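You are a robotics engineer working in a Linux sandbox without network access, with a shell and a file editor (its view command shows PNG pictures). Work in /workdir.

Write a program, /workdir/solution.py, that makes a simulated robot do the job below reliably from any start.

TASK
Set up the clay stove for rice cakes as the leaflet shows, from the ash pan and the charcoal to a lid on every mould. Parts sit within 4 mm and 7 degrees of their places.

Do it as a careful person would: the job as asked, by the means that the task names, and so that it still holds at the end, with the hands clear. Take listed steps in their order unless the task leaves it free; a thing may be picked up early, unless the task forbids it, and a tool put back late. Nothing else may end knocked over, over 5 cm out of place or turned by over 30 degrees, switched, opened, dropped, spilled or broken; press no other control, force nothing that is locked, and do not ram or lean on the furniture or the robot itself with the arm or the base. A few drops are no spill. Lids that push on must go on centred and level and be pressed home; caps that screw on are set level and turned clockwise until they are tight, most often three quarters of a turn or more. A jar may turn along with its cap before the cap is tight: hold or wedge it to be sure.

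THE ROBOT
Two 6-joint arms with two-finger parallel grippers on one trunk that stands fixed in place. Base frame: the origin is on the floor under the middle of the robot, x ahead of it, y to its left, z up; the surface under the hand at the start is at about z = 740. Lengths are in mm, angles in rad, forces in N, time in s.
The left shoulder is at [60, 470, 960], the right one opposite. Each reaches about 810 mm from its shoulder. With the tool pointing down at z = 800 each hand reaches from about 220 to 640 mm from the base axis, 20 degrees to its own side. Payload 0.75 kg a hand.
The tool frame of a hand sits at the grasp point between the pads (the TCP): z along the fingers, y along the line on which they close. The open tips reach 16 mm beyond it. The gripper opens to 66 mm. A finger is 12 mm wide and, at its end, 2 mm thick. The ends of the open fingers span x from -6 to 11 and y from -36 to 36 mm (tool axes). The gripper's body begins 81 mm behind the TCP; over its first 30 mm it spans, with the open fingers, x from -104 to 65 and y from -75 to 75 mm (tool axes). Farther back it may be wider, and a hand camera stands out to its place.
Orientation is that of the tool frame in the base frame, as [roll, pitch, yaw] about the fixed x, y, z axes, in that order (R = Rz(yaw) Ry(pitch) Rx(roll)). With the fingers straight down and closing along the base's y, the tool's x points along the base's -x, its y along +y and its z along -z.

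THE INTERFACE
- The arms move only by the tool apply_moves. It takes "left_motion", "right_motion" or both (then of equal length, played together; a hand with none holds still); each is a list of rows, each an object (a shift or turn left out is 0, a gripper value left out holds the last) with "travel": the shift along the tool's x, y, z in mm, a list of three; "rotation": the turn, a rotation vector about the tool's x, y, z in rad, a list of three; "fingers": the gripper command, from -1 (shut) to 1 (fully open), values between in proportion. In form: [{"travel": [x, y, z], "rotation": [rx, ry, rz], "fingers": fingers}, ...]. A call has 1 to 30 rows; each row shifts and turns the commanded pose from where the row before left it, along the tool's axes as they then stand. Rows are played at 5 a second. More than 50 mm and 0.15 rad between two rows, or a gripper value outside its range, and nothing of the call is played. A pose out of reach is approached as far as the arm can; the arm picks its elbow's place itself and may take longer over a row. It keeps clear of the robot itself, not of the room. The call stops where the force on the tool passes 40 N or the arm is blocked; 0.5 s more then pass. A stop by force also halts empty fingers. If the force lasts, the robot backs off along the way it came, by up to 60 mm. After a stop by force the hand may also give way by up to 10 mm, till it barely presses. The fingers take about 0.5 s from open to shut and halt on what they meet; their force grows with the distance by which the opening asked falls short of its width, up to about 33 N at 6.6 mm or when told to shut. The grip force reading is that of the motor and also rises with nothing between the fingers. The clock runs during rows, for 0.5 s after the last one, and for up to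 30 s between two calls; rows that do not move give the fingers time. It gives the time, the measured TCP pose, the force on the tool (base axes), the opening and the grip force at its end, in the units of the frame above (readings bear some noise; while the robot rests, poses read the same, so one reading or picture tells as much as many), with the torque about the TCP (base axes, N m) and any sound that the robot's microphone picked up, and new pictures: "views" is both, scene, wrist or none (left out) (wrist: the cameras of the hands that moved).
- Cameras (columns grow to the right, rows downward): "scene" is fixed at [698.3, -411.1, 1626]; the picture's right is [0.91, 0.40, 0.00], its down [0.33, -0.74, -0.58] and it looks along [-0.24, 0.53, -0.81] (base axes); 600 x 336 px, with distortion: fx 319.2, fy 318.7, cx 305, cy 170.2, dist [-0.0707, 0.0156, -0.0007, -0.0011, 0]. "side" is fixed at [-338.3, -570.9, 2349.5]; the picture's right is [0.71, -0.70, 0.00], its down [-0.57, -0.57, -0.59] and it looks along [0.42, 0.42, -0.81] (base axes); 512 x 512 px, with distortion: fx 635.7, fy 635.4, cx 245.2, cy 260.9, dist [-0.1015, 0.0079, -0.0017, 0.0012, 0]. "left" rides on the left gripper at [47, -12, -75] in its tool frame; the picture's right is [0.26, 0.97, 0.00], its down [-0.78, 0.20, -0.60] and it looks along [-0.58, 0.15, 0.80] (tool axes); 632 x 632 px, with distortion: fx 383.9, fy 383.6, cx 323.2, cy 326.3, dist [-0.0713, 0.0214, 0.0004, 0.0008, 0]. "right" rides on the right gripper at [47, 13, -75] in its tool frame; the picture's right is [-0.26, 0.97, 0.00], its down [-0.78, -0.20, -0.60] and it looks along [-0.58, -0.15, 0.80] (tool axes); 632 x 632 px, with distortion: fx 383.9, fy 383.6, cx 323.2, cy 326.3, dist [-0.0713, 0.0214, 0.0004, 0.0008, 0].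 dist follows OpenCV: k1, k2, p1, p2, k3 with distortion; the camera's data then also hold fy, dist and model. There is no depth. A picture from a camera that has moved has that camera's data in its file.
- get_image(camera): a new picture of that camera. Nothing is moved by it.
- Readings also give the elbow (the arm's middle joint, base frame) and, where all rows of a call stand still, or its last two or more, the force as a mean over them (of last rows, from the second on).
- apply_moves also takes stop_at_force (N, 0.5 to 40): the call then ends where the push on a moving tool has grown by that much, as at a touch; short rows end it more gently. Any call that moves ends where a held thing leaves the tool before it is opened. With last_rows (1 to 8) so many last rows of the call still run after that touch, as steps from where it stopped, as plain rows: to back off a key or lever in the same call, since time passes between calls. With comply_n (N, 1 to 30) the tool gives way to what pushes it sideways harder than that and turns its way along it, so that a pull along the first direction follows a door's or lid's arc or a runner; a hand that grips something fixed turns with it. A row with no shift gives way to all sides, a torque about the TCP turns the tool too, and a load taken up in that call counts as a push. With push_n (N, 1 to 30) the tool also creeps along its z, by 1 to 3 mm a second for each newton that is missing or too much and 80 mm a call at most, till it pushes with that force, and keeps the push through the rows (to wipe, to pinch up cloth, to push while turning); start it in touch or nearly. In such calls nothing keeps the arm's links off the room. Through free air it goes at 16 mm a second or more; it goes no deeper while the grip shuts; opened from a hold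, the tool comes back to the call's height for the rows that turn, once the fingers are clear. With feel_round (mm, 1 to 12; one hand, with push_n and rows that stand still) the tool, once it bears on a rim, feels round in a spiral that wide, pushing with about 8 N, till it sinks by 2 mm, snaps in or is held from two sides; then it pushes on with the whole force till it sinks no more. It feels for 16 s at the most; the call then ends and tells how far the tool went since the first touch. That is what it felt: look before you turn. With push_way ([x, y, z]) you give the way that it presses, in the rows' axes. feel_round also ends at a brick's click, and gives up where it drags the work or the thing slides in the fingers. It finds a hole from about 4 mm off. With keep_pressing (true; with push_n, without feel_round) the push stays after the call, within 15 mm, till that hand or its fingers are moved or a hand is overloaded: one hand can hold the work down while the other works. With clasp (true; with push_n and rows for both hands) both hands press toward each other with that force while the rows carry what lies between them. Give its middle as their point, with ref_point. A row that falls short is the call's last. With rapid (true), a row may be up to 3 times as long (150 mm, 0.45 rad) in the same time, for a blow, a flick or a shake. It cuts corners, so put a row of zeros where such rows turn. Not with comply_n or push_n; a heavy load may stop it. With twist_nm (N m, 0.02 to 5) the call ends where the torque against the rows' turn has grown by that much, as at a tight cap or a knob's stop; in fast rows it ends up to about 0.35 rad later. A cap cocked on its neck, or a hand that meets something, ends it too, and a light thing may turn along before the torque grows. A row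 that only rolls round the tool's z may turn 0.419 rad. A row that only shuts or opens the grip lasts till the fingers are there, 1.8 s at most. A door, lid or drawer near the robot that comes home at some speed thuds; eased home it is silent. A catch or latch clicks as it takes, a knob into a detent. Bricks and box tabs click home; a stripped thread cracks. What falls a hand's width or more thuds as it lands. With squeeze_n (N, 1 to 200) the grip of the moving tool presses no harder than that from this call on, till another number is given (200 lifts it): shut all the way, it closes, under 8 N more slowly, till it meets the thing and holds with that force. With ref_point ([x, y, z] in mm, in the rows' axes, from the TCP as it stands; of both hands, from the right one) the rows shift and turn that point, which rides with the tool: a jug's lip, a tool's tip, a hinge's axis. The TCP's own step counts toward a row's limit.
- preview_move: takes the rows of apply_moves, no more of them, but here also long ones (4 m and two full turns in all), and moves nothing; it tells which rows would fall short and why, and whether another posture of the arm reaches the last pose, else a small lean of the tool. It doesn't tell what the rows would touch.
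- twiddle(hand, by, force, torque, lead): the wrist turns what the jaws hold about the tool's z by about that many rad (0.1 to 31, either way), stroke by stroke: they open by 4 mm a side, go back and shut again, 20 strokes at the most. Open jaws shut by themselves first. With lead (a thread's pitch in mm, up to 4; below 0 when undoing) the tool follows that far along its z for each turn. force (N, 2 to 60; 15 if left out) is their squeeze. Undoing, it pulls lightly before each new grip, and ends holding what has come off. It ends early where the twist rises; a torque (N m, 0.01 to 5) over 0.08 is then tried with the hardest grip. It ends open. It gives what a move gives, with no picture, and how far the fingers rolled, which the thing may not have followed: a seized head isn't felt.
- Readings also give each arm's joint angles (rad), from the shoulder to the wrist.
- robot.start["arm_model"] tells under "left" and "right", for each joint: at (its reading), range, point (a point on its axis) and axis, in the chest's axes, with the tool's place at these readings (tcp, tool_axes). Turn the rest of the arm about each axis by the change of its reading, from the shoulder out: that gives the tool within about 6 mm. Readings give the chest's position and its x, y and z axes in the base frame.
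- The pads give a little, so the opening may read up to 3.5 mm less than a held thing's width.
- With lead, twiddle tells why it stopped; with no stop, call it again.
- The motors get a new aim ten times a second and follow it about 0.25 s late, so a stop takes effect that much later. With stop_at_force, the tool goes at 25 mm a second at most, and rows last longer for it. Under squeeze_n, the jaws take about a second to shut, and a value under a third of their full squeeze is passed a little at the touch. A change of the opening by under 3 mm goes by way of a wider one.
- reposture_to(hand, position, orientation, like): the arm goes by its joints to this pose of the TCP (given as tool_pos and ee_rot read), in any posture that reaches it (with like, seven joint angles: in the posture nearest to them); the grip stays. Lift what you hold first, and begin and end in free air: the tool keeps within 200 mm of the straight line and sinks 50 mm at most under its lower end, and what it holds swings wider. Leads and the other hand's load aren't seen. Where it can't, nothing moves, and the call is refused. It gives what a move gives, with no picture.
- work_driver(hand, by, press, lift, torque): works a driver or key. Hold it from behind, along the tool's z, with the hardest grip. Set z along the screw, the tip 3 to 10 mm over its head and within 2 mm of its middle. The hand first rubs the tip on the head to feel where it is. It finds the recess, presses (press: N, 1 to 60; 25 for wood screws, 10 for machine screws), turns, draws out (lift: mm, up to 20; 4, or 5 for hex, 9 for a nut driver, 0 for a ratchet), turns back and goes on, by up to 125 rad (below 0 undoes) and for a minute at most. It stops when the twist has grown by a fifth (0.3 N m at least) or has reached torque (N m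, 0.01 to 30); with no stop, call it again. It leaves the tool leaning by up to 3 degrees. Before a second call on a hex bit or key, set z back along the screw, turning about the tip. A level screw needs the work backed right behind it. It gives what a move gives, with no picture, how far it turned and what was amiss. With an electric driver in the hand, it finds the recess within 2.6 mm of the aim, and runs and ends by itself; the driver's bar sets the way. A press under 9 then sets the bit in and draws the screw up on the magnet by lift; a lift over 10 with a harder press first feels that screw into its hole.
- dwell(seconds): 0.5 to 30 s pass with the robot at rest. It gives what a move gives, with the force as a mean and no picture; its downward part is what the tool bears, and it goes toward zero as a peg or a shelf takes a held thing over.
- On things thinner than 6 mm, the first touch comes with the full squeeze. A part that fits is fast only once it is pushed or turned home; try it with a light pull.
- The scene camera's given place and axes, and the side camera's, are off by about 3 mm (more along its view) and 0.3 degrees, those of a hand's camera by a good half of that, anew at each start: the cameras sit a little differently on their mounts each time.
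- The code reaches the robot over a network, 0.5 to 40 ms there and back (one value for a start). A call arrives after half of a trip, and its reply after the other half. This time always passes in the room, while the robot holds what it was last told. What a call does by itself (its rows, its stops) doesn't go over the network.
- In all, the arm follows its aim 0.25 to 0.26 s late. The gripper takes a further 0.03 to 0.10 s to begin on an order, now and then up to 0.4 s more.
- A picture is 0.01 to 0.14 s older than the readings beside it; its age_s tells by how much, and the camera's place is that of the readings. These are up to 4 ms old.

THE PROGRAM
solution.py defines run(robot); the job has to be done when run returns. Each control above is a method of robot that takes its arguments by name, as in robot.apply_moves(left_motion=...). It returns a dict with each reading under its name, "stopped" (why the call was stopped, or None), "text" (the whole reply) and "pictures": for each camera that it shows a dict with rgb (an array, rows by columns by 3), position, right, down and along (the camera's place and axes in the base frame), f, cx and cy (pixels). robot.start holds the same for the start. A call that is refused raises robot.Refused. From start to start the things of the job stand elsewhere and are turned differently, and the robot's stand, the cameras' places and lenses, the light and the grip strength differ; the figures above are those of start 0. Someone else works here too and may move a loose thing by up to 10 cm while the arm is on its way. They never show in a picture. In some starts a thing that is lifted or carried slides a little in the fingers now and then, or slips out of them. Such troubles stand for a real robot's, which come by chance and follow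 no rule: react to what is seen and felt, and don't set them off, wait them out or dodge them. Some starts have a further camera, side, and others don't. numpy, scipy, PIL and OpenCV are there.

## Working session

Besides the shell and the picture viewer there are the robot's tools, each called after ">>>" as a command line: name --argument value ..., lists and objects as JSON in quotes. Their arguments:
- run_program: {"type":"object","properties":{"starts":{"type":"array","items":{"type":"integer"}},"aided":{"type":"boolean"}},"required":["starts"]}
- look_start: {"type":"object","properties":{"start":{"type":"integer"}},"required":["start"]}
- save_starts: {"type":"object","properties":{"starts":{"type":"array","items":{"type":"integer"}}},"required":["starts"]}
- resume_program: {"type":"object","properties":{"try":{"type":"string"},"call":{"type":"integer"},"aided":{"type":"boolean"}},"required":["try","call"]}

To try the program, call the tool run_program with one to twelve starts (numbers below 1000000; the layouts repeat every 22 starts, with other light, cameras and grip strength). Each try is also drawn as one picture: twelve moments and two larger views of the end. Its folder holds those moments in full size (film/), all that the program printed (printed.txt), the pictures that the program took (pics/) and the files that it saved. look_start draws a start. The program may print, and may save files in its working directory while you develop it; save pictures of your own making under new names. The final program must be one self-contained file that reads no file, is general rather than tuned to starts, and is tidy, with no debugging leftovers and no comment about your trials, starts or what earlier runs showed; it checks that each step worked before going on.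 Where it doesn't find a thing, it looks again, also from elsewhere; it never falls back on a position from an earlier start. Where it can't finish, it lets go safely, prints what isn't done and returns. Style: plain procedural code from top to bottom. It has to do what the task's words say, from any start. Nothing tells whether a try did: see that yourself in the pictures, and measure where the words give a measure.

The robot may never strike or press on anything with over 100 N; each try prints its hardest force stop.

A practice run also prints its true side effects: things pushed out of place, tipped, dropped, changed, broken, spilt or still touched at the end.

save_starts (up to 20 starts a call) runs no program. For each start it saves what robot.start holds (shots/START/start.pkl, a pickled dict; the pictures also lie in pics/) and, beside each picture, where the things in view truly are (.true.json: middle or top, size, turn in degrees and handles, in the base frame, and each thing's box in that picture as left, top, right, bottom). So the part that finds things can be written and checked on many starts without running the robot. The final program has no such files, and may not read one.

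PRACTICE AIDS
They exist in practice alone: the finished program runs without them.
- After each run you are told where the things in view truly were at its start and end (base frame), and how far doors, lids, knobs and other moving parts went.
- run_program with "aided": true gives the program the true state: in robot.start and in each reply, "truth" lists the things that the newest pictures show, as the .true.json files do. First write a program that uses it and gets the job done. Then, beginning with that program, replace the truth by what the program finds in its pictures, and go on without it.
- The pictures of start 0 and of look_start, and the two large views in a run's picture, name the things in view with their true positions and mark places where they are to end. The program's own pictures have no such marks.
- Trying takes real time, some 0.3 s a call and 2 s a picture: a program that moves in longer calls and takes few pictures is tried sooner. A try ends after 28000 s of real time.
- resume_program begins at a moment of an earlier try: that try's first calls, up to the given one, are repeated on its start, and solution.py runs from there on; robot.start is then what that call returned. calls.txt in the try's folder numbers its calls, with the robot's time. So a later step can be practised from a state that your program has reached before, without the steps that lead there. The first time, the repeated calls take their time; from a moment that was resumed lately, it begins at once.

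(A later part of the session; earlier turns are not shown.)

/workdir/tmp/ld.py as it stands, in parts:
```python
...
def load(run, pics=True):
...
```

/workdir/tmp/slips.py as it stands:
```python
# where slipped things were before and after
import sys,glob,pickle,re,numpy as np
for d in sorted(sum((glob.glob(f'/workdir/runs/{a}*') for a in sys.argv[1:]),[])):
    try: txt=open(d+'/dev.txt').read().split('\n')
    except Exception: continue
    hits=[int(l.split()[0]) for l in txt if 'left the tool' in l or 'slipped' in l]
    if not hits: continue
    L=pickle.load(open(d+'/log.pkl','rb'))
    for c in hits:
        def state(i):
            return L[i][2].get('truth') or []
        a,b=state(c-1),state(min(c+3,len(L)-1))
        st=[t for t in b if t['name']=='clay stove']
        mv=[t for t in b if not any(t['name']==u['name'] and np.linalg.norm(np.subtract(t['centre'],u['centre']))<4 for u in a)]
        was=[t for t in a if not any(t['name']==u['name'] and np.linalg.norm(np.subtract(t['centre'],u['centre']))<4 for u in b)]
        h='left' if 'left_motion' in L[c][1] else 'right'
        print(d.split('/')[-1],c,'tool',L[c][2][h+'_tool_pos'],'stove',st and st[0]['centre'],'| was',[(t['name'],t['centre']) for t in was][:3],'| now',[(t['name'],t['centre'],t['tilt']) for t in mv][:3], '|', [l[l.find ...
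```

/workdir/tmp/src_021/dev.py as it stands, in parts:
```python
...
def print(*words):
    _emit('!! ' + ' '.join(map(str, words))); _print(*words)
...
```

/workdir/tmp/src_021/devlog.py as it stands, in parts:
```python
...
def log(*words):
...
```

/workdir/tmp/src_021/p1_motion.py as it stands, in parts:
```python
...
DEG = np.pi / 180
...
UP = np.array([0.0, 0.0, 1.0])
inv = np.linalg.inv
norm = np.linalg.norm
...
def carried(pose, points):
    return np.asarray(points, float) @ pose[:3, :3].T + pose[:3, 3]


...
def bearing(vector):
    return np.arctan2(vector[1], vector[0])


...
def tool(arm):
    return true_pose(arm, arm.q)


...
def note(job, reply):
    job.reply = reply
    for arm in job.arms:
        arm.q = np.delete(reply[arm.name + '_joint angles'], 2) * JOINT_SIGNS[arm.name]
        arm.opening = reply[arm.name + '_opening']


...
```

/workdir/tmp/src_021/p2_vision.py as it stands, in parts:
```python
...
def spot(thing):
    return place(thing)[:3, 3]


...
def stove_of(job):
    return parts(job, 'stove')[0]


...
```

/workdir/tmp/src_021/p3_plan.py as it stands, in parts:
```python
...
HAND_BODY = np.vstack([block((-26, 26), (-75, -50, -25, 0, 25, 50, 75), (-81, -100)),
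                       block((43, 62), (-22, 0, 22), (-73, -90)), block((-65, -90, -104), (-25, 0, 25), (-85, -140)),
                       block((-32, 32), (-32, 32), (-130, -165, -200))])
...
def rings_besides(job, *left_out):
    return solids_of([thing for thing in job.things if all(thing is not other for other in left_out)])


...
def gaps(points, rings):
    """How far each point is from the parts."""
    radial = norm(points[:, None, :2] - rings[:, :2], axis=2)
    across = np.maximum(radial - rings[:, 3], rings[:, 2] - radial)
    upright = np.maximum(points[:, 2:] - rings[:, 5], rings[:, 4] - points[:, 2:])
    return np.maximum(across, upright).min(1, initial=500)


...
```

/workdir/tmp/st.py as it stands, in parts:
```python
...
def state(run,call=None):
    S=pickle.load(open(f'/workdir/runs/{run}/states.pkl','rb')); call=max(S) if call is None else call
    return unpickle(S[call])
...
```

>>> run_program --starts '[80,81,82,83,84,85,86,87,88,89]' --aided true

```text
start 80: the program ran to its end; ended at 657 s after 391 calls; force stops 0; side effects: none; picture: runs/022_start80/film.png
truly, at the start (base frame, mm): clay stove middle [455.0, 295.0, 800.0], turned -90.0 degrees; ash pan middle [290.0, 570.0, 756.0], turned -16.0 degrees; charcoal basket middle [281.0, 783.0, 768.0], turned -95.0 degrees; mould plate middle [506.0, 622.0, 745.0], turned -93.0 degrees; clay mould middle [253.0, 353.0, 751.0], turned 167.0 degrees; mould lid middle [310.0, -122.0, 757.0], turned -2.0 degrees; clay mould middle [268.0, 211.0, 751.0], turned -114.0 degrees; mould lid middle [355.0, 97.0, 757.0], turned -34.0 degrees; clay mould middle [266.0, -24.0, 751.0], turned -92.0 degrees; mould lid middle [368.0, -18.0, 757.0], turned 79.0 degrees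; clay mould middle [462.0, 107.0, 751.0], turned -94.0 degrees; mould lid middle [467.0, -1.0, 757.0], turned -120.0 degrees; clay mould middle [663.0, 126.0, 751.0], turned -25.0 degrees; mould lid middle [557.0, -177.0, 757.0], turned -73.0 degrees; clay mould middle [676.0, 238.0, 751.0], turned 22.0 degrees; mould lid middle [576.0, -78.0, 757.0], turned 76.0 degrees
truly, at the end (base frame, mm): clay stove middle [455.0, 333.0, 800.0], turned -142.0 degrees; ash pan middle [409.0, 391.0, 764.0], turned -140.0 degrees; charcoal basket middle [454.0, 332.0, 812.0], turned -175.0 degrees; mould plate middle [453.0, 332.0, 857.0], turned -141.0 degrees; clay mould middle [454.0, 332.0, 861.0], turned -33.0 degrees; mould lid middle [430.0, 269.0, 884.0], turned 23.0 degrees; clay mould middle [479.0, 396.0, 861.0], turned -32.0 degrees; mould lid middle [480.0, 395.0, 884.0], turned 20.0 degrees; clay mould middle [412.0, 385.0, 861.0], turned -37.0 degrees; mould lid middle [413.0, 386.0, 884.0], turned 118.0 degrees; clay mould middle [386.0, 321.0, 861.0], turned -44.0 degrees; mould lid middle [387.0, 322.0, 884.0], turned -96.0 degrees; clay mould middle [430.0, 268.0, 861.0], turned -46.0 degrees; mould lid middle [522.0, 343.0, 884.0], turned -5.0 degrees; clay mould middle [522.0, 342.0, 861.0], turned 0.0 degrees; mould lid middle [497.0, 278.0, 884.0], turned 136.0 degrees
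the fingers missed the mould
the mould is not where it was seen
the fingers landed on the mould
the fingers landed on the mould
The stove is set up.
clock 656.9 calls 392

start 81: the program ran to its end; ended at 682 s after 430 calls; force stops 0; side effects: none; picture: runs/022_start81/film.png
truly, at the start (base frame, mm): clay stove middle [487.0, 246.0, 800.0], turned -91.0 degrees; ash pan middle [286.0, 442.0, 756.0], turned -167.0 degrees; charcoal basket middle [288.0, 706.0, 768.0], turned -103.0 degrees; mould plate middle [502.0, 583.0, 745.0], turned -97.0 degrees; clay mould middle [244.0, 300.0, 751.0], turned 171.0 degrees; mould lid middle [370.0, -59.0, 757.0], turned -163.0 degrees; clay mould middle [235.0, -91.0, 751.0], turned 14.0 degrees; mould lid middle [358.0, 44.0, 757.0], turned -104.0 degrees; clay mould middle [633.0, -175.0, 751.0], turned 121.0 degrees; mould lid middle [545.0, -297.0, 757.0], turned 146.0 degrees; clay mould middle [455.0, 64.0, 751.0], turned -86.0 degrees; mould lid middle [257.0, 77.0, 757.0], turned 15.0 degrees; clay mould middle [516.0, -15.0, 751.0], turned 12.0 degrees; mould lid middle [537.0, 70.0, 757.0], turned -90.0 degrees; clay mould middle [667.0, 79.0, 751.0], turned 103.0 degrees; mould lid middle [527.0, -113.0, 757.0], turned -119.0 degrees
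truly, at the end (base frame, mm): clay stove middle [450.0, 281.0, 800.0], turned -151.0 degrees; ash pan middle [414.0, 346.0, 764.0], turned -150.0 degrees; charcoal basket middle [449.0, 281.0, 812.0], turned 180.0 degrees; mould plate middle [450.0, 280.0, 857.0], turned -151.0 degrees; clay mould middle [451.0, 281.0, 861.0], turned -55.0 degrees; mould lid middle [418.0, 340.0, 884.0], turned -119.0 degrees; clay mould middle [418.0, 340.0, 861.0], turned 178.0 degrees; mould lid middle [485.0, 339.0, 884.0], turned -59.0 degrees; clay mould middle [517.0, 281.0, 861.0], turned -121.0 degrees; mould lid middle [517.0, 280.0, 884.0], turned -139.0 degrees; clay mould middle [486.0, 339.0, 861.0], turned -26.0 degrees; mould lid middle [451.0, 279.0, 884.0], turned 45.0 degrees; clay mould middle [383.0, 282.0, 861.0], turned 64.0 degrees; mould lid middle [383.0, 281.0, 884.0], turned -70.0 degrees; clay mould middle [483.0, 221.0, 861.0], turned 45.0 degrees; mould lid middle [415.0, 222.0, 884.0], turned -60.0 degrees
The stove is set up.
clock 681.9 calls 431

start 82: the program ran to its end; ended at 805 s after 439 calls; force stops 1, the hardest at 40 N; side effects: none; picture: runs/022_start82/film.png
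truly, at the start (base frame, mm): clay stove middle [441.0, 281.0, 800.0], turned -86.0 degrees; ash pan middle [243.0, 478.0, 756.0], turned 1.0 degrees; charcoal basket middle [284.0, 706.0, 768.0], turned 83.0 degrees; mould plate middle [487.0, 577.0, 745.0], turned -93.0 degrees; clay mould middle [248.0, 224.0, 751.0], turned 11.0 degrees; mould lid middle [270.0, 93.0, 757.0], turned -168.0 degrees; clay mould middle [343.0, -134.0, 751.0], turned -143.0 degrees; mould lid middle [523.0, -163.0, 757.0], turned -93.0 degrees; clay mould middle [325.0, -8.0, 751.0], turned -111.0 degrees; mould lid middle [393.0, -233.0, 757.0], turned -102.0 degrees; clay mould middle [645.0, 150.0, 751.0], turned -17.0 degrees; mould lid middle [417.0, 64.0, 757.0], turned -153.0 degrees; clay mould middle [446.0, -139.0, 751.0], turned -83.0 degrees; mould lid middle [626.0, -118.0, 757.0], turned 18.0 degrees; clay mould middle [541.0, 14.0, 751.0], turned -80.0 degrees; mould lid middle [442.0, -27.0, 757.0], turned 105.0 degrees
truly, at the end (base frame, mm): clay stove middle [440.0, 283.0, 800.0], turned -164.0 degrees; ash pan middle [420.0, 355.0, 764.0], turned -163.0 degrees; charcoal basket middle [438.0, 282.0, 812.0], turned 8.0 degrees; mould plate middle [440.0, 283.0, 857.0], turned -163.0 degrees; clay mould middle [440.0, 283.0, 861.0], turned 148.0 degrees; mould lid middle [488.0, 332.0, 884.0], turned -123.0 degrees; clay mould middle [374.0, 298.0, 861.0], turned -86.0 degrees; mould lid middle [460.0, 218.0, 884.0], turned -32.0 degrees; clay mould middle [486.0, 333.0, 861.0], turned -50.0 degrees; mould lid middle [394.0, 234.0, 884.0], turned -42.0 degrees; clay mould middle [394.0, 233.0, 861.0], turned 5.0 degrees; mould lid middle [421.0, 348.0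, 884.0], turned -122.0 degrees; clay mould middle [460.0, 218.0, 861.0], turned -38.0 degrees; mould lid middle [508.0, 266.0, 884.0], turned 122.0 degrees; clay mould middle [421.0, 348.0, 861.0], turned -64.0 degrees; mould lid middle [375.0, 299.0, 884.0], turned 142.0 degrees
the fingers missed the mould
the mould is not where it was seen
The stove is set up.
clock 804.8 calls 440

start 83: the program ran to its end; ended at 703 s after 458 calls; force stops 0; side effects: none; picture: runs/022_start83/film.png
truly, at the start (base frame, mm): clay stove middle [481.0, 348.0, 800.0], turned -88.0 degrees; ash pan middle [272.0, 505.0, 756.0], turned -12.0 degrees; charcoal basket middle [297.0, 726.0, 768.0], turned -6.0 degrees; mould plate middle [496.0, 688.0, 745.0], turned 89.0 degrees; clay mould middle [284.0, 253.0, 751.0], turned 119.0 degrees; mould lid middle [264.0, -22.0, 757.0], turned -76.0 degrees; clay mould middle [580.0, 110.0, 751.0], turned 91.0 degrees; mould lid middle [268.0, -134.0, 757.0], turned 179.0 degrees; clay mould middle [357.0, 32.0, 751.0], turned -90.0 degrees; mould lid middle [249.0, 138.0, 757.0], turned -24.0 degrees; clay mould middle [497.0, 126.0, 751.0], turned -100.0 degrees; mould lid middle [381.0, -159.0, 757.0], turned -5.0 degrees; clay mould middle [612.0, -116.0, 751.0], turned 83.0 degrees; mould lid middle [345.0, 142.0, 757.0], turned 132.0 degrees; clay mould middle [514.0, -12.0, 751.0], turned -127.0 degrees; mould lid middle [729.0, 241.0, 757.0], turned 35.0 degrees
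truly, at the end (base frame, mm): clay stove middle [490.0, 354.0, 800.0], turned -143.0 degrees; ash pan middle [445.0, 414.0, 764.0], turned -141.0 degrees; charcoal basket middle [489.0, 355.0, 812.0], turned -58.0 degrees; mould plate middle [490.0, 353.0, 857.0], turned 38.0 degrees; clay mould middle [490.0, 353.0, 861.0], turned 157.0 degrees; mould lid middle [423.0, 345.0, 884.0], turned -38.0 degrees; clay mould middle [422.0, 344.0, 861.0], turned 153.0 degrees; mould lid middle [465.0, 290.0, 884.0], turned -113.0 degrees; clay mould middle [516.0, 417.0, 861.0], turned -7.0 degrees; mould lid middle [516.0, 417.0, 884.0], turned 13.0 degrees; clay mould middle [448.0, 408.0, 861.0], turned -71.0 degrees; mould lid middle [532.0, 300.0, 884.0], turned 38.0 degrees; clay mould middle [558.0, 363.0, 861.0], turned -179.0 degrees; mould lid middle [448.0, 408.0, 884.0], turned 170.0 degrees; clay mould middle [464.0, 290.0, 861.0], turned -164.0 degrees; mould lid middle [559.0, 362.0, 884.0], turned 101.0 degrees
the plate is not where it was seen
The stove is set up.
clock 702.7 calls 459

start 84: the program ran to its end; ended at 800 s after 459 calls; force stops 0; side effects: none; picture: runs/022_start84/film.png
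truly, at the start (base frame, mm): clay stove middle [554.0, 141.0, 800.0], turned -90.0 degrees; ash pan middle [316.0, 418.0, 756.0], turned -4.0 degrees; charcoal basket middle [383.0, 660.0, 768.0], turned -154.0 degrees; mould plate middle [532.0, 449.0, 745.0], turned 176.0 degrees; clay mould middle [306.0, 144.0, 751.0], turned 28.0 degrees; mould lid middle [301.0, -47.0, 757.0], turned -27.0 degrees; clay mould middle [305.0, -351.0, 751.0], turned 18.0 degrees; mould lid middle [435.0, -55.0, 757.0], turned -25.0 degrees; clay mould middle [391.0, -204.0, 751.0], turned 96.0 degrees; mould lid middle [302.0, -180.0, 757.0], turned -116.0 degrees; clay mould middle [570.0, -119.0, 751.0], turned 158.0 degrees; mould lid middle [677.0, -139.0, 757.0], turned -141.0 degrees; clay mould middle [484.0, -178.0, 751.0], turned -104.0 degrees; mould lid middle [578.0, -33.0, 757.0], turned -85.0 degrees; clay mould middle [612.0, -289.0, 751.0], turned 10.0 degrees; mould lid middle [587.0, -206.0, 757.0], turned -90.0 degrees
truly, at the end (base frame, mm): clay stove middle [554.0, 141.0, 800.0], turned -90.0 degrees; ash pan middle [479.0, 139.0, 764.0], turned -90.0 degrees; charcoal basket middle [553.0, 140.0, 812.0], turned 146.0 degrees; mould plate middle [554.0, 140.0, 857.0], turned 90.0 degrees; clay mould middle [555.0, 140.0, 861.0], turned 14.0 degrees; mould lid middle [589.0, 83.0, 884.0], turned 35.0 degrees; clay mould middle [520.0, 200.0, 861.0], turned 93.0 degrees; mould lid middle [623.0, 140.0, 884.0], turned -24.0 degrees; clay mould middle [589.0, 82.0, 861.0], turned -159.0 degrees; mould lid middle [589.0, 199.0, 884.0], turned -61.0 degrees; clay mould middle [587.0, 199.0, 861.0], turned -172.0 degrees; mould lid middle [520.0, 81.0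, 884.0], turned -20.0 degrees; clay mould middle [622.0, 141.0, 861.0], turned -14.0 degrees; mould lid middle [519.0, 200.0, 884.0], turned 9.0 degrees; clay mould middle [519.0, 81.0, 861.0], turned 56.0 degrees; mould lid middle [486.0, 141.0, 884.0], turned -60.0 degrees
the fingers landed on the lid
The stove is set up.
clock 799.5 calls 460

start 85: the program ran to its end; ended at 832 s after 470 calls; force stops 0; side effects: none; picture: runs/022_start85/film.png
truly, at the start (base frame, mm): clay stove middle [495.0, 219.0, 800.0], turned -94.0 degrees; ash pan middle [317.0, 455.0, 756.0], turned 9.0 degrees; charcoal basket middle [288.0, 648.0, 768.0], turned 119.0 degrees; mould plate middle [504.0, 542.0, 745.0], turned -91.0 degrees; clay mould middle [295.0, 199.0, 751.0], turned -32.0 degrees; mould lid middle [450.0, -161.0, 757.0], turned -78.0 degrees; clay mould middle [298.0, -267.0, 751.0], turned -4.0 degrees; mould lid middle [370.0, 32.0, 757.0], turned -91.0 degrees; clay mould middle [373.0, -49.0, 751.0], turned -94.0 degrees; mould lid middle [348.0, -169.0, 757.0], turned -80.0 degrees; clay mould middle [279.0, 84.0, 751.0], turned 115.0 degrees; mould lid middle [457.0, 5.0, 757.0], turned -103.0 degrees; clay mould middle [260.0, -139.0, 751.0], turned -30.0 degrees; mould lid middle [561.0, 24.0, 757.0], turned -60.0 degrees; clay mould middle [602.0, -94.0, 751.0], turned 163.0 degrees; mould lid middle [616.0, -290.0, 757.0], turned 164.0 degrees
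truly, at the end (base frame, mm): clay stove middle [498.0, 260.0, 800.0], turned -147.0 degrees; ash pan middle [459.0, 323.0, 764.0], turned -147.0 degrees; charcoal basket middle [497.0, 259.0, 812.0], turned 92.0 degrees; mould plate middle [498.0, 259.0, 857.0], turned -147.0 degrees; clay mould middle [498.0, 260.0, 861.0], turned 62.0 degrees; mould lid middle [535.0, 201.0, 884.0], turned -19.0 degrees; clay mould middle [467.0, 198.0, 861.0], turned -42.0 degrees; mould lid middle [498.0, 260.0, 884.0], turned -90.0 degrees; clay mould middle [461.0, 316.0, 861.0], turned -60.0 degrees; mould lid middle [467.0, 198.0, 884.0], turned -48.0 degrees; clay mould middle [529.0, 320.0, 861.0], turned -165.0 degrees; mould lid middle [462.0, 317.0, 884.0], turned -101.0 degrees; clay mould middle [431.0, 257.0, 861.0], turned 78.0 degrees; mould lid middle [430.0, 256.0, 884.0], turned -48.0 degrees; clay mould middle [535.0, 202.0, 861.0], turned -115.0 degrees; mould lid middle [566.0, 263.0, 884.0], turned -118.0 degrees
the basket has moved
the basket is not where it was seen
the right arm was stopped: stopped in row 8 (right hand): the held thing left the tool; the commanded pose is now the measured one
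the lid slipped out of the fingers
the lid slipped out of the fingers
The stove is set up.
clock 832.1 calls 471

start 86: the program ran to its end; ended at 812 s after 484 calls; force stops 0; side effects: none; picture: runs/022_start86/film.png
truly, at the start (base frame, mm): clay stove middle [474.0, 229.0, 800.0], turned -86.0 degrees; ash pan middle [259.0, 434.0, 756.0], turned -19.0 degrees; charcoal basket middle [279.0, 622.0, 768.0], turned 117.0 degrees; mould plate middle [489.0, 546.0, 745.0], turned -92.0 degrees; clay mould middle [263.0, 263.0, 751.0], turned -30.0 degrees; mould lid middle [479.0, -288.0, 757.0], turned -52.0 degrees; clay mould middle [284.0, -127.0, 751.0], turned 67.0 degrees; mould lid middle [453.0, 35.0, 757.0], turned -74.0 degrees; clay mould middle [485.0, -119.0, 751.0], turned 13.0 degrees; mould lid middle [262.0, -233.0, 757.0], turned -60.0 degrees; clay mould middle [277.0, 119.0, 751.0], turned -8.0 degrees; mould lid middle [369.0, 9.0, 757.0], turned -82.0 degrees; clay mould middle [632.0, -183.0, 751.0], turned -127.0 degrees; mould lid middle [388.0, -149.0, 757.0], turned 142.0 degrees; clay mould middle [560.0, 20.0, 751.0], turned 65.0 degrees; mould lid middle [674.0, 77.0, 757.0], turned -103.0 degrees
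truly, at the end (base frame, mm): clay stove middle [472.0, 272.0, 800.0], turned -150.0 degrees; ash pan middle [436.0, 337.0, 764.0], turned -150.0 degrees; charcoal basket middle [470.0, 273.0, 812.0], turned 56.0 degrees; mould plate middle [472.0, 272.0, 857.0], turned -150.0 degrees; clay mould middle [472.0, 272.0, 861.0], turned 89.0 degrees; mould lid middle [540.0, 272.0, 884.0], turned 53.0 degrees; clay mould middle [438.0, 332.0, 861.0], turned 127.0 degrees; mould lid middle [438.0, 331.0, 884.0], turned -44.0 degrees; clay mould middle [437.0, 212.0, 861.0], turned 44.0 degrees; mould lid middle [505.0, 213.0, 884.0], turned 15.0 degrees; clay mould middle [508.0, 331.0, 861.0], turned 67.0 degrees; mould lid middle [507.0, 331.0, 884.0], turned -67.0 degrees; clay mould middle [540.0, 272.0, 861.0], turned -127.0 degrees; mould lid middle [404.0, 273.0, 884.0], turned -173.0 degrees; clay mould middle [404.0, 272.0, 861.0], turned 119.0 degrees; mould lid middle [438.0, 213.0, 884.0], turned -41.0 degrees
the fingers landed on the mould
The stove is set up.
clock 811.7 calls 485

start 87: the program ran to its end; ended at 735 s after 422 calls; force stops 0; side effects: none; picture: runs/022_start87/film.png
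truly, at the start (base frame, mm): clay stove middle [436.0, 341.0, 800.0], turned -90.0 degrees; ash pan middle [239.0, 452.0, 756.0], turned 180.0 degrees; charcoal basket middle [308.0, 822.0, 768.0], turned 78.0 degrees; mould plate middle [480.0, 610.0, 745.0], turned -90.0 degrees; clay mould middle [261.0, 160.0, 751.0], turned -108.0 degrees; mould lid middle [247.0, 291.0, 757.0], turned 146.0 degrees; clay mould middle [275.0, -61.0, 751.0], turned -94.0 degrees; mould lid middle [361.0, 144.0, 757.0], turned 25.0 degrees; clay mould middle [421.0, -182.0, 751.0], turned 21.0 degrees; mould lid middle [292.0, 26.0, 757.0], turned -110.0 degrees; clay mould middle [674.0, 150.0, 751.0], turned 30.0 degrees; mould lid middle [440.0, 23.0, 757.0], turned -87.0 degrees; clay mould middle [522.0, -10.0, 751.0], turned -92.0 degrees; mould lid middle [660.0, 252.0, 757.0], turned -82.0 degrees; clay mould middle [527.0, -166.0, 751.0], turned 27.0 degrees; mould lid middle [552.0, 167.0, 757.0], turned 97.0 degrees
truly, at the end (base frame, mm): clay stove middle [445.0, 343.0, 800.0], turned -164.0 degrees; ash pan middle [425.0, 415.0, 764.0], turned -163.0 degrees; charcoal basket middle [445.0, 343.0, 812.0], turned 5.0 degrees; mould plate middle [445.0, 343.0, 857.0], turned -163.0 degrees; clay mould middle [445.0, 342.0, 861.0], turned -76.0 degrees; mould lid middle [446.0, 342.0, 884.0], turned -62.0 degrees; clay mould middle [492.0, 392.0, 861.0], turned -33.0 degrees; mould lid middle [492.0, 393.0, 884.0], turned 71.0 degrees; clay mould middle [465.0, 277.0, 861.0], turned 83.0 degrees; mould lid middle [427.0, 408.0, 884.0], turned -64.0 degrees; clay mould middle [398.0, 293.0, 861.0], turned 52.0 degrees; mould lid middle [464.0, 277.0, 884.0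], turned -70.0 degrees; clay mould middle [379.0, 360.0, 861.0], turned -47.0 degrees; mould lid middle [511.0, 326.0, 884.0], turned -82.0 degrees; clay mould middle [510.0, 327.0, 861.0], turned 105.0 degrees; mould lid middle [398.0, 293.0, 884.0], turned 107.0 degrees
The stove is set up.
clock 735.3 calls 423

start 88: the program ran to its end; ended at 743 s after 463 calls; force stops 0; side effects: none; picture: runs/022_start88/film.png
truly, at the start (base frame, mm): clay stove middle [486.0, 277.0, 800.0], turned -85.0 degrees; ash pan middle [273.0, 493.0, 756.0], turned -6.0 degrees; charcoal basket middle [261.0, 692.0, 768.0], turned 138.0 degrees; mould plate middle [492.0, 609.0, 745.0], turned -77.0 degrees; clay mould middle [270.0, 266.0, 751.0], turned -61.0 degrees; mould lid middle [258.0, -22.0, 757.0], turned -52.0 degrees; clay mould middle [278.0, -109.0, 751.0], turned -95.0 degrees; mould lid middle [260.0, 166.0, 757.0], turned -103.0 degrees; clay mould middle [346.0, -4.0, 751.0], turned -86.0 degrees; mould lid middle [399.0, -139.0, 757.0], turned -101.0 degrees; clay mould middle [360.0, 84.0, 751.0], turned -92.0 degrees; mould lid middle [313.0, -196.0, 757.0], turned -81.0 degrees; clay mould middle [479.0, -47.0, 751.0], turned -42.0 degrees; mould lid middle [514.0, 69.0, 757.0], turned -90.0 degrees; clay mould middle [635.0, -81.0, 751.0], turned -171.0 degrees; mould lid middle [529.0, -198.0, 757.0], turned 41.0 degrees
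truly, at the end (base frame, mm): clay stove middle [490.0, 300.0, 800.0], turned -156.0 degrees; ash pan middle [460.0, 368.0, 764.0], turned -154.0 degrees; charcoal basket middle [490.0, 302.0, 812.0], turned 72.0 degrees; mould plate middle [491.0, 300.0, 857.0], turned -155.0 degrees; clay mould middle [492.0, 300.0, 861.0], turned -37.0 degrees; mould lid middle [462.0, 363.0, 884.0], turned -27.0 degrees; clay mould middle [423.0, 306.0, 861.0], turned 5.0 degrees; mould lid middle [491.0, 299.0, 884.0], turned -79.0 degrees; clay mould middle [463.0, 362.0, 861.0], turned -47.0 degrees; mould lid middle [451.0, 244.0, 884.0], turned -56.0 degrees; clay mould middle [531.0, 356.0, 861.0], turned -38.0 degrees; mould lid middle [518.0, 238.0, 884.0], turned -28.0 degrees; clay mould middle [451.0, 244.0, 861.0], turned -94.0 degrees; mould lid middle [423.0, 305.0, 884.0], turned -65.0 degrees; clay mould middle [558.0, 294.0, 861.0], turned -93.0 degrees; mould lid middle [558.0, 293.0, 884.0], turned 111.0 degrees
The stove is set up.
clock 743.4 calls 464

start 89: the program ran to its end; ended at 873 s after 496 calls; force stops 0; side effects: none; picture: runs/022_start89/film.png
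truly, at the start (base frame, mm): clay stove middle [467.0, 17.0, 800.0], turned 92.0 degrees; ash pan middle [272.0, 227.0, 756.0], turned 1.0 degrees; charcoal basket middle [269.0, 510.0, 768.0], turned -78.0 degrees; mould plate middle [494.0, 369.0, 745.0], turned 74.0 degrees; clay mould middle [242.0, -152.0, 751.0], turned 28.0 degrees; mould lid middle [260.0, -241.0, 757.0], turned -179.0 degrees; clay mould middle [271.0, -360.0, 751.0], turned -8.0 degrees; mould lid middle [444.0, -186.0, 757.0], turned 7.0 degrees; clay mould middle [340.0, -161.0, 751.0], turned 90.0 degrees; mould lid middle [318.0, -509.0, 757.0], turned 25.0 degrees; clay mould middle [453.0, -284.0, 751.0], turned 127.0 degrees; mould lid middle [541.0, -458.0, 757.0], turned 80.0 degrees; clay mould middle [716.0, -219.0, 751.0], turned 87.0 degrees; mould lid middle [531.0, -180.0, 757.0], turned -98.0 degrees; clay mould middle [627.0, -269.0, 751.0], turned -101.0 degrees; mould lid middle [450.0, -383.0, 757.0], turned -31.0 degrees
truly, at the end (base frame, mm): clay stove middle [463.0, 46.0, 800.0], turned 169.0 degrees; ash pan middle [478.0, 119.0, 764.0], turned 169.0 degrees; charcoal basket middle [462.0, 47.0, 812.0], turned -104.0 degrees; mould plate middle [462.0, 46.0, 857.0], turned -11.0 degrees; clay mould middle [463.0, 46.0, 861.0], turned -71.0 degrees; mould lid middle [527.0, 69.0, 884.0], turned 25.0 degrees; clay mould middle [398.0, 23.0, 861.0], turned -49.0 degrees; mould lid middle [476.0, 112.0, 884.0], turned 132.0 degrees; clay mould middle [527.0, 69.0, 861.0], turned 142.0 degrees; mould lid middle [448.0, -20.0, 884.0], turned 30.0 degrees; clay mould middle [410.0, 92.0, 861.0], turned 147.0 degrees; mould lid middle [514.0, 2.0, 884.0],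 turned 98.0 degrees; clay mould middle [514.0, 1.0, 861.0], turned 160.0 degrees; mould lid middle [410.0, 92.0, 884.0], turned -64.0 degrees; clay mould middle [449.0, -20.0, 861.0], turned -22.0 degrees; mould lid middle [398.0, 23.0, 884.0], turned -12.0 degrees
the pan is not where it was seen
The stove is set up.
clock 872.5 calls 497
```

```bash
cd /workdir && python tmp/chk.py 022 && python tmp/slips.py 022; grep -B3 -A3 '!! the fingers' runs/022_start80/dev.txt | cut -c1-200
```

```text
022_start80 L14 656 s pan 0.6/0 basket 1.4/0 plate 2.2/0 mould 3.2/0 lid 1.8/0 dyaw 1 | in 2 | takes 27 | ['160 !! the fingers missed the mould', '164 !! the mould is not where it was seen', '225 !! the fingers landed on the mould', '231 !! the fingers landed on the mould'] 4
022_start81 L15 681 s pan 0.0/0 basket 1.0/0 plate 1.0/0 mould 1.4/0 lid 2.2/0 dyaw 0 | in 2 | takes 25 | [] 0
022_start82 L16 804 s pan 0.8/0 basket 2.2/0 plate 0.0/0 mould 1.6/0 lid 2.3/0 dyaw 1 | in 2 | takes 32 | ['191 !! the fingers missed the mould', '195 !! the mould is not where it was seen'] 2
022_start83 L17 702 s pan 0.7/0 basket 1.4/0 plate 1.0/0 mould 1.9/0 lid 2.2/0 dyaw 1 | in 3 | takes 27 | ['115 !! the plate is not where it was seen'] 1
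022_start84 L18 799 s pan 2.1/0 basket 1.4/0 plate 1.0/0 mould 1.7/0 lid 1.6/0 dyaw 0 | in 2 | takes 31 | ['313 !! the fingers landed on the lid'] 1
022_start85 L19 832 s pan 1.6/0 basket 1.4/0 plate 1.0/0 mould 1.6/0 lid 2.1/0 dyaw 0 | in 2 | takes 35 | ['96 !! the basket has moved', '100 !! the basket is not where it was seen', '239 !! the right arm was stopped: stopped in row 8 (right hand): the h', '303 !! the lid slipped out of the fingers'] 5
022_start86 L20 811 s pan 1.3/0 basket 2.2/0 plate 0.0/0 mould 2.1/0 lid 1.1/0 dyaw 0 | in 2 | takes 31 | ['225 !! the fingers landed on the mould'] 1
022_start87 L21 735 s pan 0.8/0 basket 0.0/0 plate 0.0/0 mould 1.6/0 lid 1.4/0 dyaw 1 | in 2 | takes 26 | [] 0
022_start88 L0 743 s pan 0.3/0 basket 2.0/0 plate 1.0/0 mould 2.0/0 lid 2.1/0 dyaw 1 | in 2 | takes 26 | [] 0
022_start89 L1 872 s pan 0.8/0 basket 1.4/0 plate 1.0/0 mould 2.4/0 lid 2.4/0 dyaw 0 | in 2 | takes 31 | ['86 !! the pan is not where it was seen'] 1
022_start85 239 tool [507.7, -67.7, 833.0] stove [498.0, 260.0, 800.0] | was [('clay mould', [600.0, -94.0, 786.0])] | now [('clay mould', [571.0, -142.0, 751.0], 0)] | !! The stove is set up.
022_start85 303 tool [370.8, 23.4, 815.3] stove [498.0, 260.0, 800.0] | was [('mould lid', [370.0, 32.0, 757.0])] | now [('mould lid', [375.0, 32.0, 757.0], 0)] | !! The stove is set up.
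022_start85 399 tool [456.4, -163.9, 813.1] stove [498.0, 260.0, 800.0] | was [('mould lid', [451.0, -163.0, 758.0])] | now [('mould lid', [449.0, -159.0, 757.0], 0)] | !! The stove is set up.
153   down [-0.5 -0.5  0.8] tips 1.8
156   sits mould [-0.   0.1  0.3] astray 1.2 lean 0.4 turn 0.0 L t2 [st85 pl100 mo95 mo97 mo92 mo100] S1.00
157 take L t32 [] mould [680 245 740] S1.00 clock 283
160 !! the fingers missed the mould
164 take L t32 [] mould [680 245 740] UNSEEN clock 292
164 !! the mould is not where it was seen
168 take L t32 [] mould [669 133 740] S0.99 clock 299
--
215   down [0.2 0.  1.5] tips 0.9
218   sits mould [-0.2 -0.5  0.5] astray 0.9 lean 0.1 turn 0.0 L t1 [st100 pl100 mo93 mo100 mo100 mo100] S1.00
219 take L t8 [] mould [624 244 740] S1.00 clock 379
225 !! the fingers landed on the mould
229 take L t7 [] mould [624 244 740] S1.00 clock 392
231 !! the fingers landed on the mould
235 take L t8 [] mould [624 243 740] S1.00 clock 402
239   hold L t9 [-0.1 -0.2  1.5  0.  -0.6 -0. ] S0.98 op 57.3 []
240   hold L t7 [ 0.1 -0.2  0.9 -0.2 -1.  -0. ] S0.93 op 57.2 [mo100 mo93 mo98]
```

```bash
cd /workdir && cat tmp/calls.py | head -30; python tmp/calls.py 022_start80 156 162 mould | cut -c1-330; echo; python tmp/calls.py 022_start80 219 238 | cut -c1-230
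```

```text
import sys,pickle,numpy as np
np.set_printoptions(precision=1,suppress=True,linewidth=200)
L=pickle.load(open(f'/workdir/runs/{sys.argv[1]}/log.pkl','rb')); lo,hi=int(sys.argv[2]),int(sys.argv[3]); names=sys.argv[4:]
for i in range(lo,min(hi+1,len(L))):
    n,kw,r=L[i]; h='left' if 'left_motion' in kw or kw.get('hand')=='left' else 'right'
    rows=kw.get(h+'_motion',[]); tr=np.sum([x.get('travel',[0,0,0]) for x in rows],0) if rows else ''
    s=f"{i} {n[:5]} {h[0]} n{len(rows)} tr{tr} pos{np.array(r[h+'_tool_pos'])} F{np.array(r[h+'_force'])} op{r[h+'_opening']} t{r['clock']:.0f} {r['stopped'] or ''}"
    for t in r.get('truth') or []:
        if any(k in t['name'] for k in names): s+=f" | {t['name'][:8]} {t.get('centre')} y{t.get('yaw')} t{t.get('tilt')}"
    print(s)
156 apply l n4 tr[  2.8  -1.5 -54.2] pos[390.3 319.9 951.9] F[-0.2  1.3 -7.3] op65.9 t279  | mould pl [454.0, 332.0, 857.0] y-141.0 t0 | clay mou [455.0, 332.0, 861.0] y-33.0 t0 | mould li [310.0, -122.0, 757.0] y-2.0 t0 | clay mou [480.0, 396.0, 861.0] y-32.0 t0 | mould li [355.0, 97.0, 757.0] y-34.0 t0 | clay mou [413.0, 385.0
157 apply l n14 tr[-161.1 -145.6  170.6] pos[644.7 232.3 832.5] F[-15.6   6.6   1.9] op65.9 t283  | mould pl [454.0, 332.0, 857.0] y-141.0 t0 | clay mou [455.0, 332.0, 861.0] y-33.0 t0 | mould li [310.0, -122.0, 757.0] y-2.0 t0 | clay mou [480.0, 396.0, 861.0] y-32.0 t0 | mould li [355.0, 97.0, 757.0] y-34.0 t0 | clay mou [413.0
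158 apply l n3 tr[ 4.1  4.7 47.5] pos[664.1 241.2 788.7] F[-17.3   7.7   3. ] op65.9 t284  | mould pl [454.0, 332.0, 857.0] y-141.0 t0 | clay mou [455.0, 332.0, 861.0] y-33.0 t0 | mould li [310.0, -122.0, 757.0] y-2.0 t0 | clay mou [480.0, 396.0, 861.0] y-32.0 t0 | mould li [355.0, 97.0, 757.0] y-34.0 t0 | clay mou [413.0, 385.0
159 apply l n3 tr[ 2.1  1.1 21.1] pos[672.3 243.6 769.2] F[-17.5   8.7   4.2] op65.9 t285  | mould pl [454.0, 332.0, 857.0] y-141.0 t0 | clay mou [455.0, 332.0, 861.0] y-33.0 t0 | mould li [310.0, -122.0, 757.0] y-2.0 t0 | clay mou [480.0, 396.0, 861.0] y-32.0 t0 | mould li [355.0, 97.0, 757.0] y-34.0 t0 | clay mou [413.0, 385.0
160 apply l n1 tr[0 0 0] pos[674.6 243.3 769.5] F[-20.3   9.7   2.8] op0.1 t286  | mould pl [454.0, 332.0, 857.0] y-141.0 t0 | clay mou [455.0, 332.0, 861.0] y-33.0 t0 | mould li [310.0, -122.0, 757.0] y-2.0 t0 | clay mou [480.0, 396.0, 861.0] y-32.0 t0 | mould li [355.0, 97.0, 757.0] y-34.0 t0 | clay mou [413.0, 385.0, 861.0] y
161 apply l n1 tr[0 0 0] pos[674.8 243.3 769.6] F[-17.7   8.8   3.1] op30.2 t287  | mould pl [454.0, 332.0, 857.0] y-141.0 t0 | clay mou [455.0, 332.0, 861.0] y-33.0 t0 | mould li [310.0, -122.0, 757.0] y-2.0 t0 | clay mou [480.0, 396.0, 861.0] y-32.0 t0 | mould li [355.0, 97.0, 757.0] y-34.0 t0 | clay mou [413.0, 385.0, 861.0] 
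162 apply l n4 tr[-13.5  -7.1 -61.6] pos[655.5 238.3 806.9] F[17.1 -7.8 -5.2] op30.2 t289  | mould pl [454.0, 332.0, 857.0] y-141.0 t0 | clay mou [455.0, 332.0, 861.0] y-33.0 t0 | mould li [310.0, -122.0, 757.0] y-2.0 t0 | clay mou [480.0, 396.0, 861.0] y-32.0 t0 | mould li [355.0, 97.0, 757.0] y-34.0 t0 | clay mou [413.0, 385.0

219 apply l n10 tr[-112.7   21.8  133.2] pos[616.2 246.1 841.4] F[-22.3   7.6  -0.3] op65.9 t379 
220 apply l n3 tr[-0.5 -0.4 47.5] pos[620.8 244.4 799. ] F[-14.7   6.5  10.8] op65.9 t381 
221 apply l n1 tr[-0.2 -0.6  2.6] pos[622.3 243.3 799.5] F[-20.3   8.1   8.9] op65.9 t381 
222 apply l n1 tr[4.5 0.9 5.4] pos[622.9 242.8 799.7] F[ 7.3 -2.1 16.9] op65.9 t382 
223 apply l n1 tr[1.7 0.  2.7] pos[623.1 242.8 799.9] F[-9.2  3.5 12. ] op65.9 t383 
224 apply l n1 tr[-1.4 -0.1 -1.9] pos[622.5 243.1 799.3] F[-21.8   9.2  11.3] op65.9 t384 
225 apply l n3 tr[ 1.   1.8 24.7] pos[631.  238.  795.2] F[-11.3   3.8  22.6] op65.9 t385 
226 apply l n1 tr[0 0 0] pos[631.2 237.9 795. ] F[-9.7  5.  21.2] op65.9 t386 
227 apply l n5 tr[-24.6  -4.8 -95.4] pos[626.1 239.8 834.5] F[15.3 -5.4 -3.8] op65.9 t387 
228 apply r n1 tr[0 0 0] pos[ 296.6 -494.4 1041.7] F[ 1.9  0.2 -0.4] op66.1 t388 
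229 apply l n15 tr[18.1 20.4 21.1] pos[616.6 248.  830.9] F[-21.3   7.6   0.4] op65.9 t392 
230 apply l n2 tr[ 2.5  2.4 44.2] pos[622.9 243.1 793.9] F[ 7.3 -3.   5.2] op65.9 t393 
231 apply l n3 tr[-0.7  1.5 19.1] pos[629.1 240.7 790.2] F[-7.3  4.2 14.1] op65.9 t394 
232 apply l n1 tr[0 0 0] pos[629.4 240.5 789.9] F[-4.3  3.4 15. ] op65.9 t395 
233 apply l n5 tr[-16.3   5.  -85.3] pos[624.9 243.7 829.4] F[10.7 -4.7 -3.2] op65.9 t397 
234 apply r n1 tr[0 0 0] pos[ 296.5 -494.4 1042. ] F[ 2.8 -0.3 -0.3] op66.1 t397 
235 apply l n19 tr[ -0.5 -40.4  16.6] pos[613.2 244.2 835. ] F[-19.8   7.8   0.5] op65.9 t403 
236 apply l n2 tr[-2.2  3.  44.6] pos[619.2 243.1 791.7] F[-19.2   6.4   1.7] op65.9 t404 
237 apply l n3 tr[-0.1 -0.2 20.9] pos[622.9 242.  770.6] F[-20.2   7.6   1.8] op65.9 t405 
238 apply l n1 tr[0 0 0] pos[624.5 241.5 770.6] F[-16.1   5.2   1.4] op57.3 t406 
```

```bash
cd /workdir && cat tmp/mv.py; python tmp/mv.py 022 | cut -c1-250
```

```text
# things that changed place on the table between replies without being held, by the truth
import sys,pickle,glob,numpy as np
for d in sorted(sum((glob.glob(f'/workdir/runs/{a}*') for a in sys.argv[1:]),[])):
    L=pickle.load(open(d+'/log.pkl','rb')); prev=None; out=[]
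    for i,(n,kw,r) in enumerate(L):
        T=r.get('truth')
        if not T: continue
        tools=[np.array(r[a+'_tool_pos']) for a in('left','right')]
        if prev is None: prev={}; 
        for t in T:
            k=(t['name'],tuple(t['centre'][:2])); c=np.array(t['centre'])
            near=[v for (nm,_),v in prev.items() if nm==t['name'] and np.linalg.norm(v[0][:2]-c[:2])<4]
            if i>12 and not near and t['foot_top_z'][0]<742 and min(np.linalg.norm(c-p) for p in tools)>(160 if 'stove' in t['name'] else 90): out.append((i,t['name'],t['centre'][:2],t['tilt']))
            prev[k]=(c,i)
    print(d.split('/')[-1],out[:8])
022_start80 []
022_start81 []
022_start82 [(190, 'clay mould', [638.0, 58.0], 0)]
022_start83 [(65, 'clay stove', [490.0, 354.0], 0)]
022_start84 []
022_start85 [(97, 'charcoal basket', [282.0, 593.0], 0), (239, 'clay mould', [571.0, -142.0], 0)]
022_start86 []
022_start87 []
022_start88 []
022_start89 [(85, 'ash pan', [562.0, 244.0], 0)]
```

```bash
cd /workdir/tmp && cat st.py res.py; cat > t90.py <<'E'
from st import *
import pickle
def show(run, call, state_call):
    L=pickle.load(open(f'/workdir/runs/{run}/log.pkl','rb'))
    job=state(run,state_call)
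    note(job,L[call][2])
    h='left' if 'left_motion' in L[call][1] else 'right'
    arm=job.arms[h=='right']; pose=tool(arm)
    rings=rings_besides(job)
    g=gaps(carried(pose,HAND_BODY),rings); i=np.argsort(g)[:4]
    print(run,call,'tool',np.round(pose[:3,3]),'heading',round(bearing(-pose[:3,0])/DEG),'tilt',round(np.arccos(-pose[2,2])/DEG),'q',np.round(arm.q,2),'stove',np.round(spot(stove_of(job))))
    for k in i: print('   ',HAND_BODY[k],np.round(carried(pose,HAND_BODY[k])),round(g[k],1))
    print('   stove axis at top in tool frame',np.round(carried(inv(pose),spot(stove_of(job))+120*UP)))
    print('   near',[(t.kind,np.round(carried(inv(pose),spot(t)+20*UP)).tolist()) for t in job.things if norm(spot(t)-pose[:3,3])<170])
import sys
for a in sys.argv[1:]:
    r,c,s=a.split(':'); show(r,int(c),int(s))
E
python res.py 022_start80 | tail -22 | head -12; grep -B2 'landed' ../runs/022_start8[46]/dev.txt | cut -c1-200
```

```text
# loads a saved job state into the current sources
import sys; sys.path.insert(0,'/workdir/tmp')
from rp import *
P=program(); P._emit=print
def state(run,call=None):
    S=pickle.load(open(f'/workdir/runs/{run}/states.pkl','rb')); call=max(S) if call is None else call
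    return unpickle(S[call])
globals().update({k:v for k,v in P.__dict__.items() if not k.startswith('__') and k not in('run','load')})
import sys,pickle
S=pickle.load(open(f'/workdir/runs/{sys.argv[1]}/states.pkl','rb')); print(sorted(S))
if len(sys.argv)>2: open('/workdir/tmp/resume.pkl','wb').write(S[int(sys.argv[2])])
[10, 60, 73, 88, 108, 122, 138, 156, 163, 167, 190, 201, 218, 228, 234, 253, 271, 283, 295, 309, 327, 338, 354, 366]
../runs/022_start84/dev.txt-306   sits lid [ 1.8 -0.   0.4] astray 2.3 lean 0.2 turn 0.0 L t3 [st94 mo88 mo88 mo90 mo100 mo100 mo85 li100] S1.00
../runs/022_start84/dev.txt-307 take L t28 [] lid [307 -33 740] S0.92 clock 544
../runs/022_start84/dev.txt:313 !! the fingers landed on the lid
--
../runs/022_start86/dev.txt-216   hold R t1 [-0.2  0.1  0.9  0.8 -1.6 -0.1] S0.94 op 55.8 [st94]
../runs/022_start86/dev.txt-222 take L t8 [] mould [303 -61 740] S1.00 clock 387
../runs/022_start86/dev.txt:225 !! the fingers landed on the mould
```

```bash
cd /workdir/tmp && python res.py 022_start84; python res.py 022_start86; python calls.py 022_start84 307 313; python calls.py 022_start86 222 225
```

```text
[11, 43, 62, 88, 106, 117, 134, 145, 162, 175, 193, 204, 219, 230, 246, 259, 278, 306, 316, 334, 354, 368, 381, 397, 408, 426, 438]
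[13, 71, 90, 107, 125, 141, 168, 183, 207, 220, 228, 252, 264, 280, 291, 319, 334, 353, 375, 395, 406, 420, 432, 449, 461]
307 apply l n16 tr[  94.5 -295.2  129.4] pos[293.3 -26.2 843.3] F[  5.4 -11.1  -3.9] op66.1 t545 
308 apply l n3 tr[ 8.7  3.5 62.5] pos[304.2 -45.1 801.4] F[-4.4  9.7  4.3] op44.3 t546 
309 apply l n1 tr[ -2.6  -0.3 -19.3] pos[301.  -39.1 800.8] F[  5.3 -11.8  -4.9] op44.3 t547 
310 apply l n1 tr[ 3.1  0.6 -0.6] pos[300.  -35.9 800.4] F[  6.4 -10.5  -5.5] op44.3 t547 
311 apply l n1 tr[6.9 1.3 0.1] pos[297.9 -30.6 798. ] F[ 2.9 -8.4 -6.2] op44.3 t548 
312 apply l n1 tr[-6.4 -1.2 -0.1] pos[299.6 -34.2 800. ] F[ 3.7 -9.2 -4. ] op44.3 t549 
313 apply l n3 tr[ 4.4 -0.1 37.5] pos[306.1 -50.3 783.9] F[-4.5  9.8  4.3] op44.3 t550 
222 apply l n29 tr[-263.8 -715.   218.9] pos[309.4 -47.2 841.2] F[-4.7 11.7  0.7] op66.1 t387 
223 apply l n3 tr[ 2.5 -1.8 47.6] pos[309.8 -52.6 797.1] F[ 2.2 -1.4  3.4] op66.1 t388 
224 apply l n1 tr[3.8 1.2 4.6] pos[308.7 -49.8 789.3] F[-4.7 11.8  1.8] op66.1 t389 
225 apply l n3 tr[-5.9  2.6 16.2] pos[311.3 -53.6 772. ] F[-6.7 13.   3.6] op66.1 t390 
```

```bash
cd /workdir/tmp && python t90.py 022_start80:220:218 022_start80:225:218 022_start80:231:228 022_start80:237:234; python calls.py 022_start80 218 218 stove plate| cut -c1-300;  python calls.py 022_start80 233 233 stove plate| cut -c1-300; ls ../runs/022_start80/pics | sed -n 1,3p; ls ../runs/022_start80/film
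```

```text
022_start80 220 tool [623. 246. 797.] heading -30 tilt 8 q [-0.36  1.03  0.77 -0.08  1.22  0.11] stove [456. 333. 740.]
    [ 62.  22. -73.] [572. 300. 861.] 2.7
    [ 62.   0. -73.] [561. 281. 861.] 2.8
    [ 62. -22. -73.] [550. 262. 861.] 2.8
    [ 43.   0. -73.] [577. 272. 863.] 10.5
   stove axis at top in tool frame [178.  -7. -88.]
   near [('mould', [3.0, -1.0, 37.0]), ('mould', [113.0, -32.0, -90.0])]
022_start80 225 tool [633. 239. 793.] heading -30 tilt 10 q [-0.36  1.05  0.74 -0.08  1.18  0.11] stove [456. 333. 740.]
    [ 62.   0. -73.] [569. 276. 854.] 1.0
    [ 62. -22. -73.] [558. 257. 853.] 1.7
    [ 62.  22. -73.] [580. 295. 854.] 4.1
    [ 62.   0. -90.] [566. 277. 870.] 11.8
   stove axis at top in tool frame [ 185.   -7. -102.]
   near [('mould', [16.0, -1.0, 31.0]), ('mould', [120.0, -31.0, -101.0])]
022_start80 231 tool [631. 241. 788.] heading -60 tilt 9 q [-0.34  1.09  0.67 -0.15  1.25  0.68] stove [456. 333. 740.]
    [ 62. -22. -73.] [574. 293. 850.] 0.4
    [ 26. -75. -81.] [545. 236. 862.] 6.2
    [ 62. -22. -90.] [573. 295. 866.] 8.4
    [ 43. -22. -90.] [582. 278. 870.] 11.9
   stove axis at top in tool frame [ 153. -104. -100.]
   near [('mould', [11.0, -5.0, 27.0]), ('mould', [84.0, -93.0, -99.0])]
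022_start80 237 tool [625. 242. 770.] heading 0 tilt 8 q [-0.39  1.1   0.73  0.    1.2  -0.46] stove [456. 333. 740.]
    [ 62.  22. -73.] [554. 265. 834.] -3.3
    [ 62.  22. -90.] [552. 265. 850.] -0.3
    [ 62.   0. -90.] [552. 243. 850.] 6.4
    [  26.   75. -100.] [586. 318. 865.] 7.1
   stove axis at top in tool frame [ 155.   91. -113.]
   near [('mould', [3.0, 1.0, 10.0]), ('mould', [111.0, 37.0, -117.0])]
218 apply l n4 tr[  1.5  -2.7 -54.2] pos[498.3 277.6 951.7] F[ 1.2  0.3 -5.3] op65.9 t376  | clay sto [455.0, 333.0, 800.0] y-142.0 t0 | mould pl [454.0, 332.0, 857.0] y-141.0 t0
233 apply l n5 tr[-16.3   5.  -85.3] pos[624.9 243.7 829.4] F[10.7 -4.7 -3.2] op65.9 t397  | clay sto [455.0, 333.0, 800.0] y-142.0 t0 | mould pl [454.0, 332.0, 857.0] y-141.0 t0
000_left.json
000_left.png
000_right.json
00_0s.png
01_32s.png
02_67s.png
03_89s.png
04_120s.png
05_158s.png
06_217s.png
07_269s.png
08_333s.png
09_413s.png
10_546s.png
11_657s.png
```

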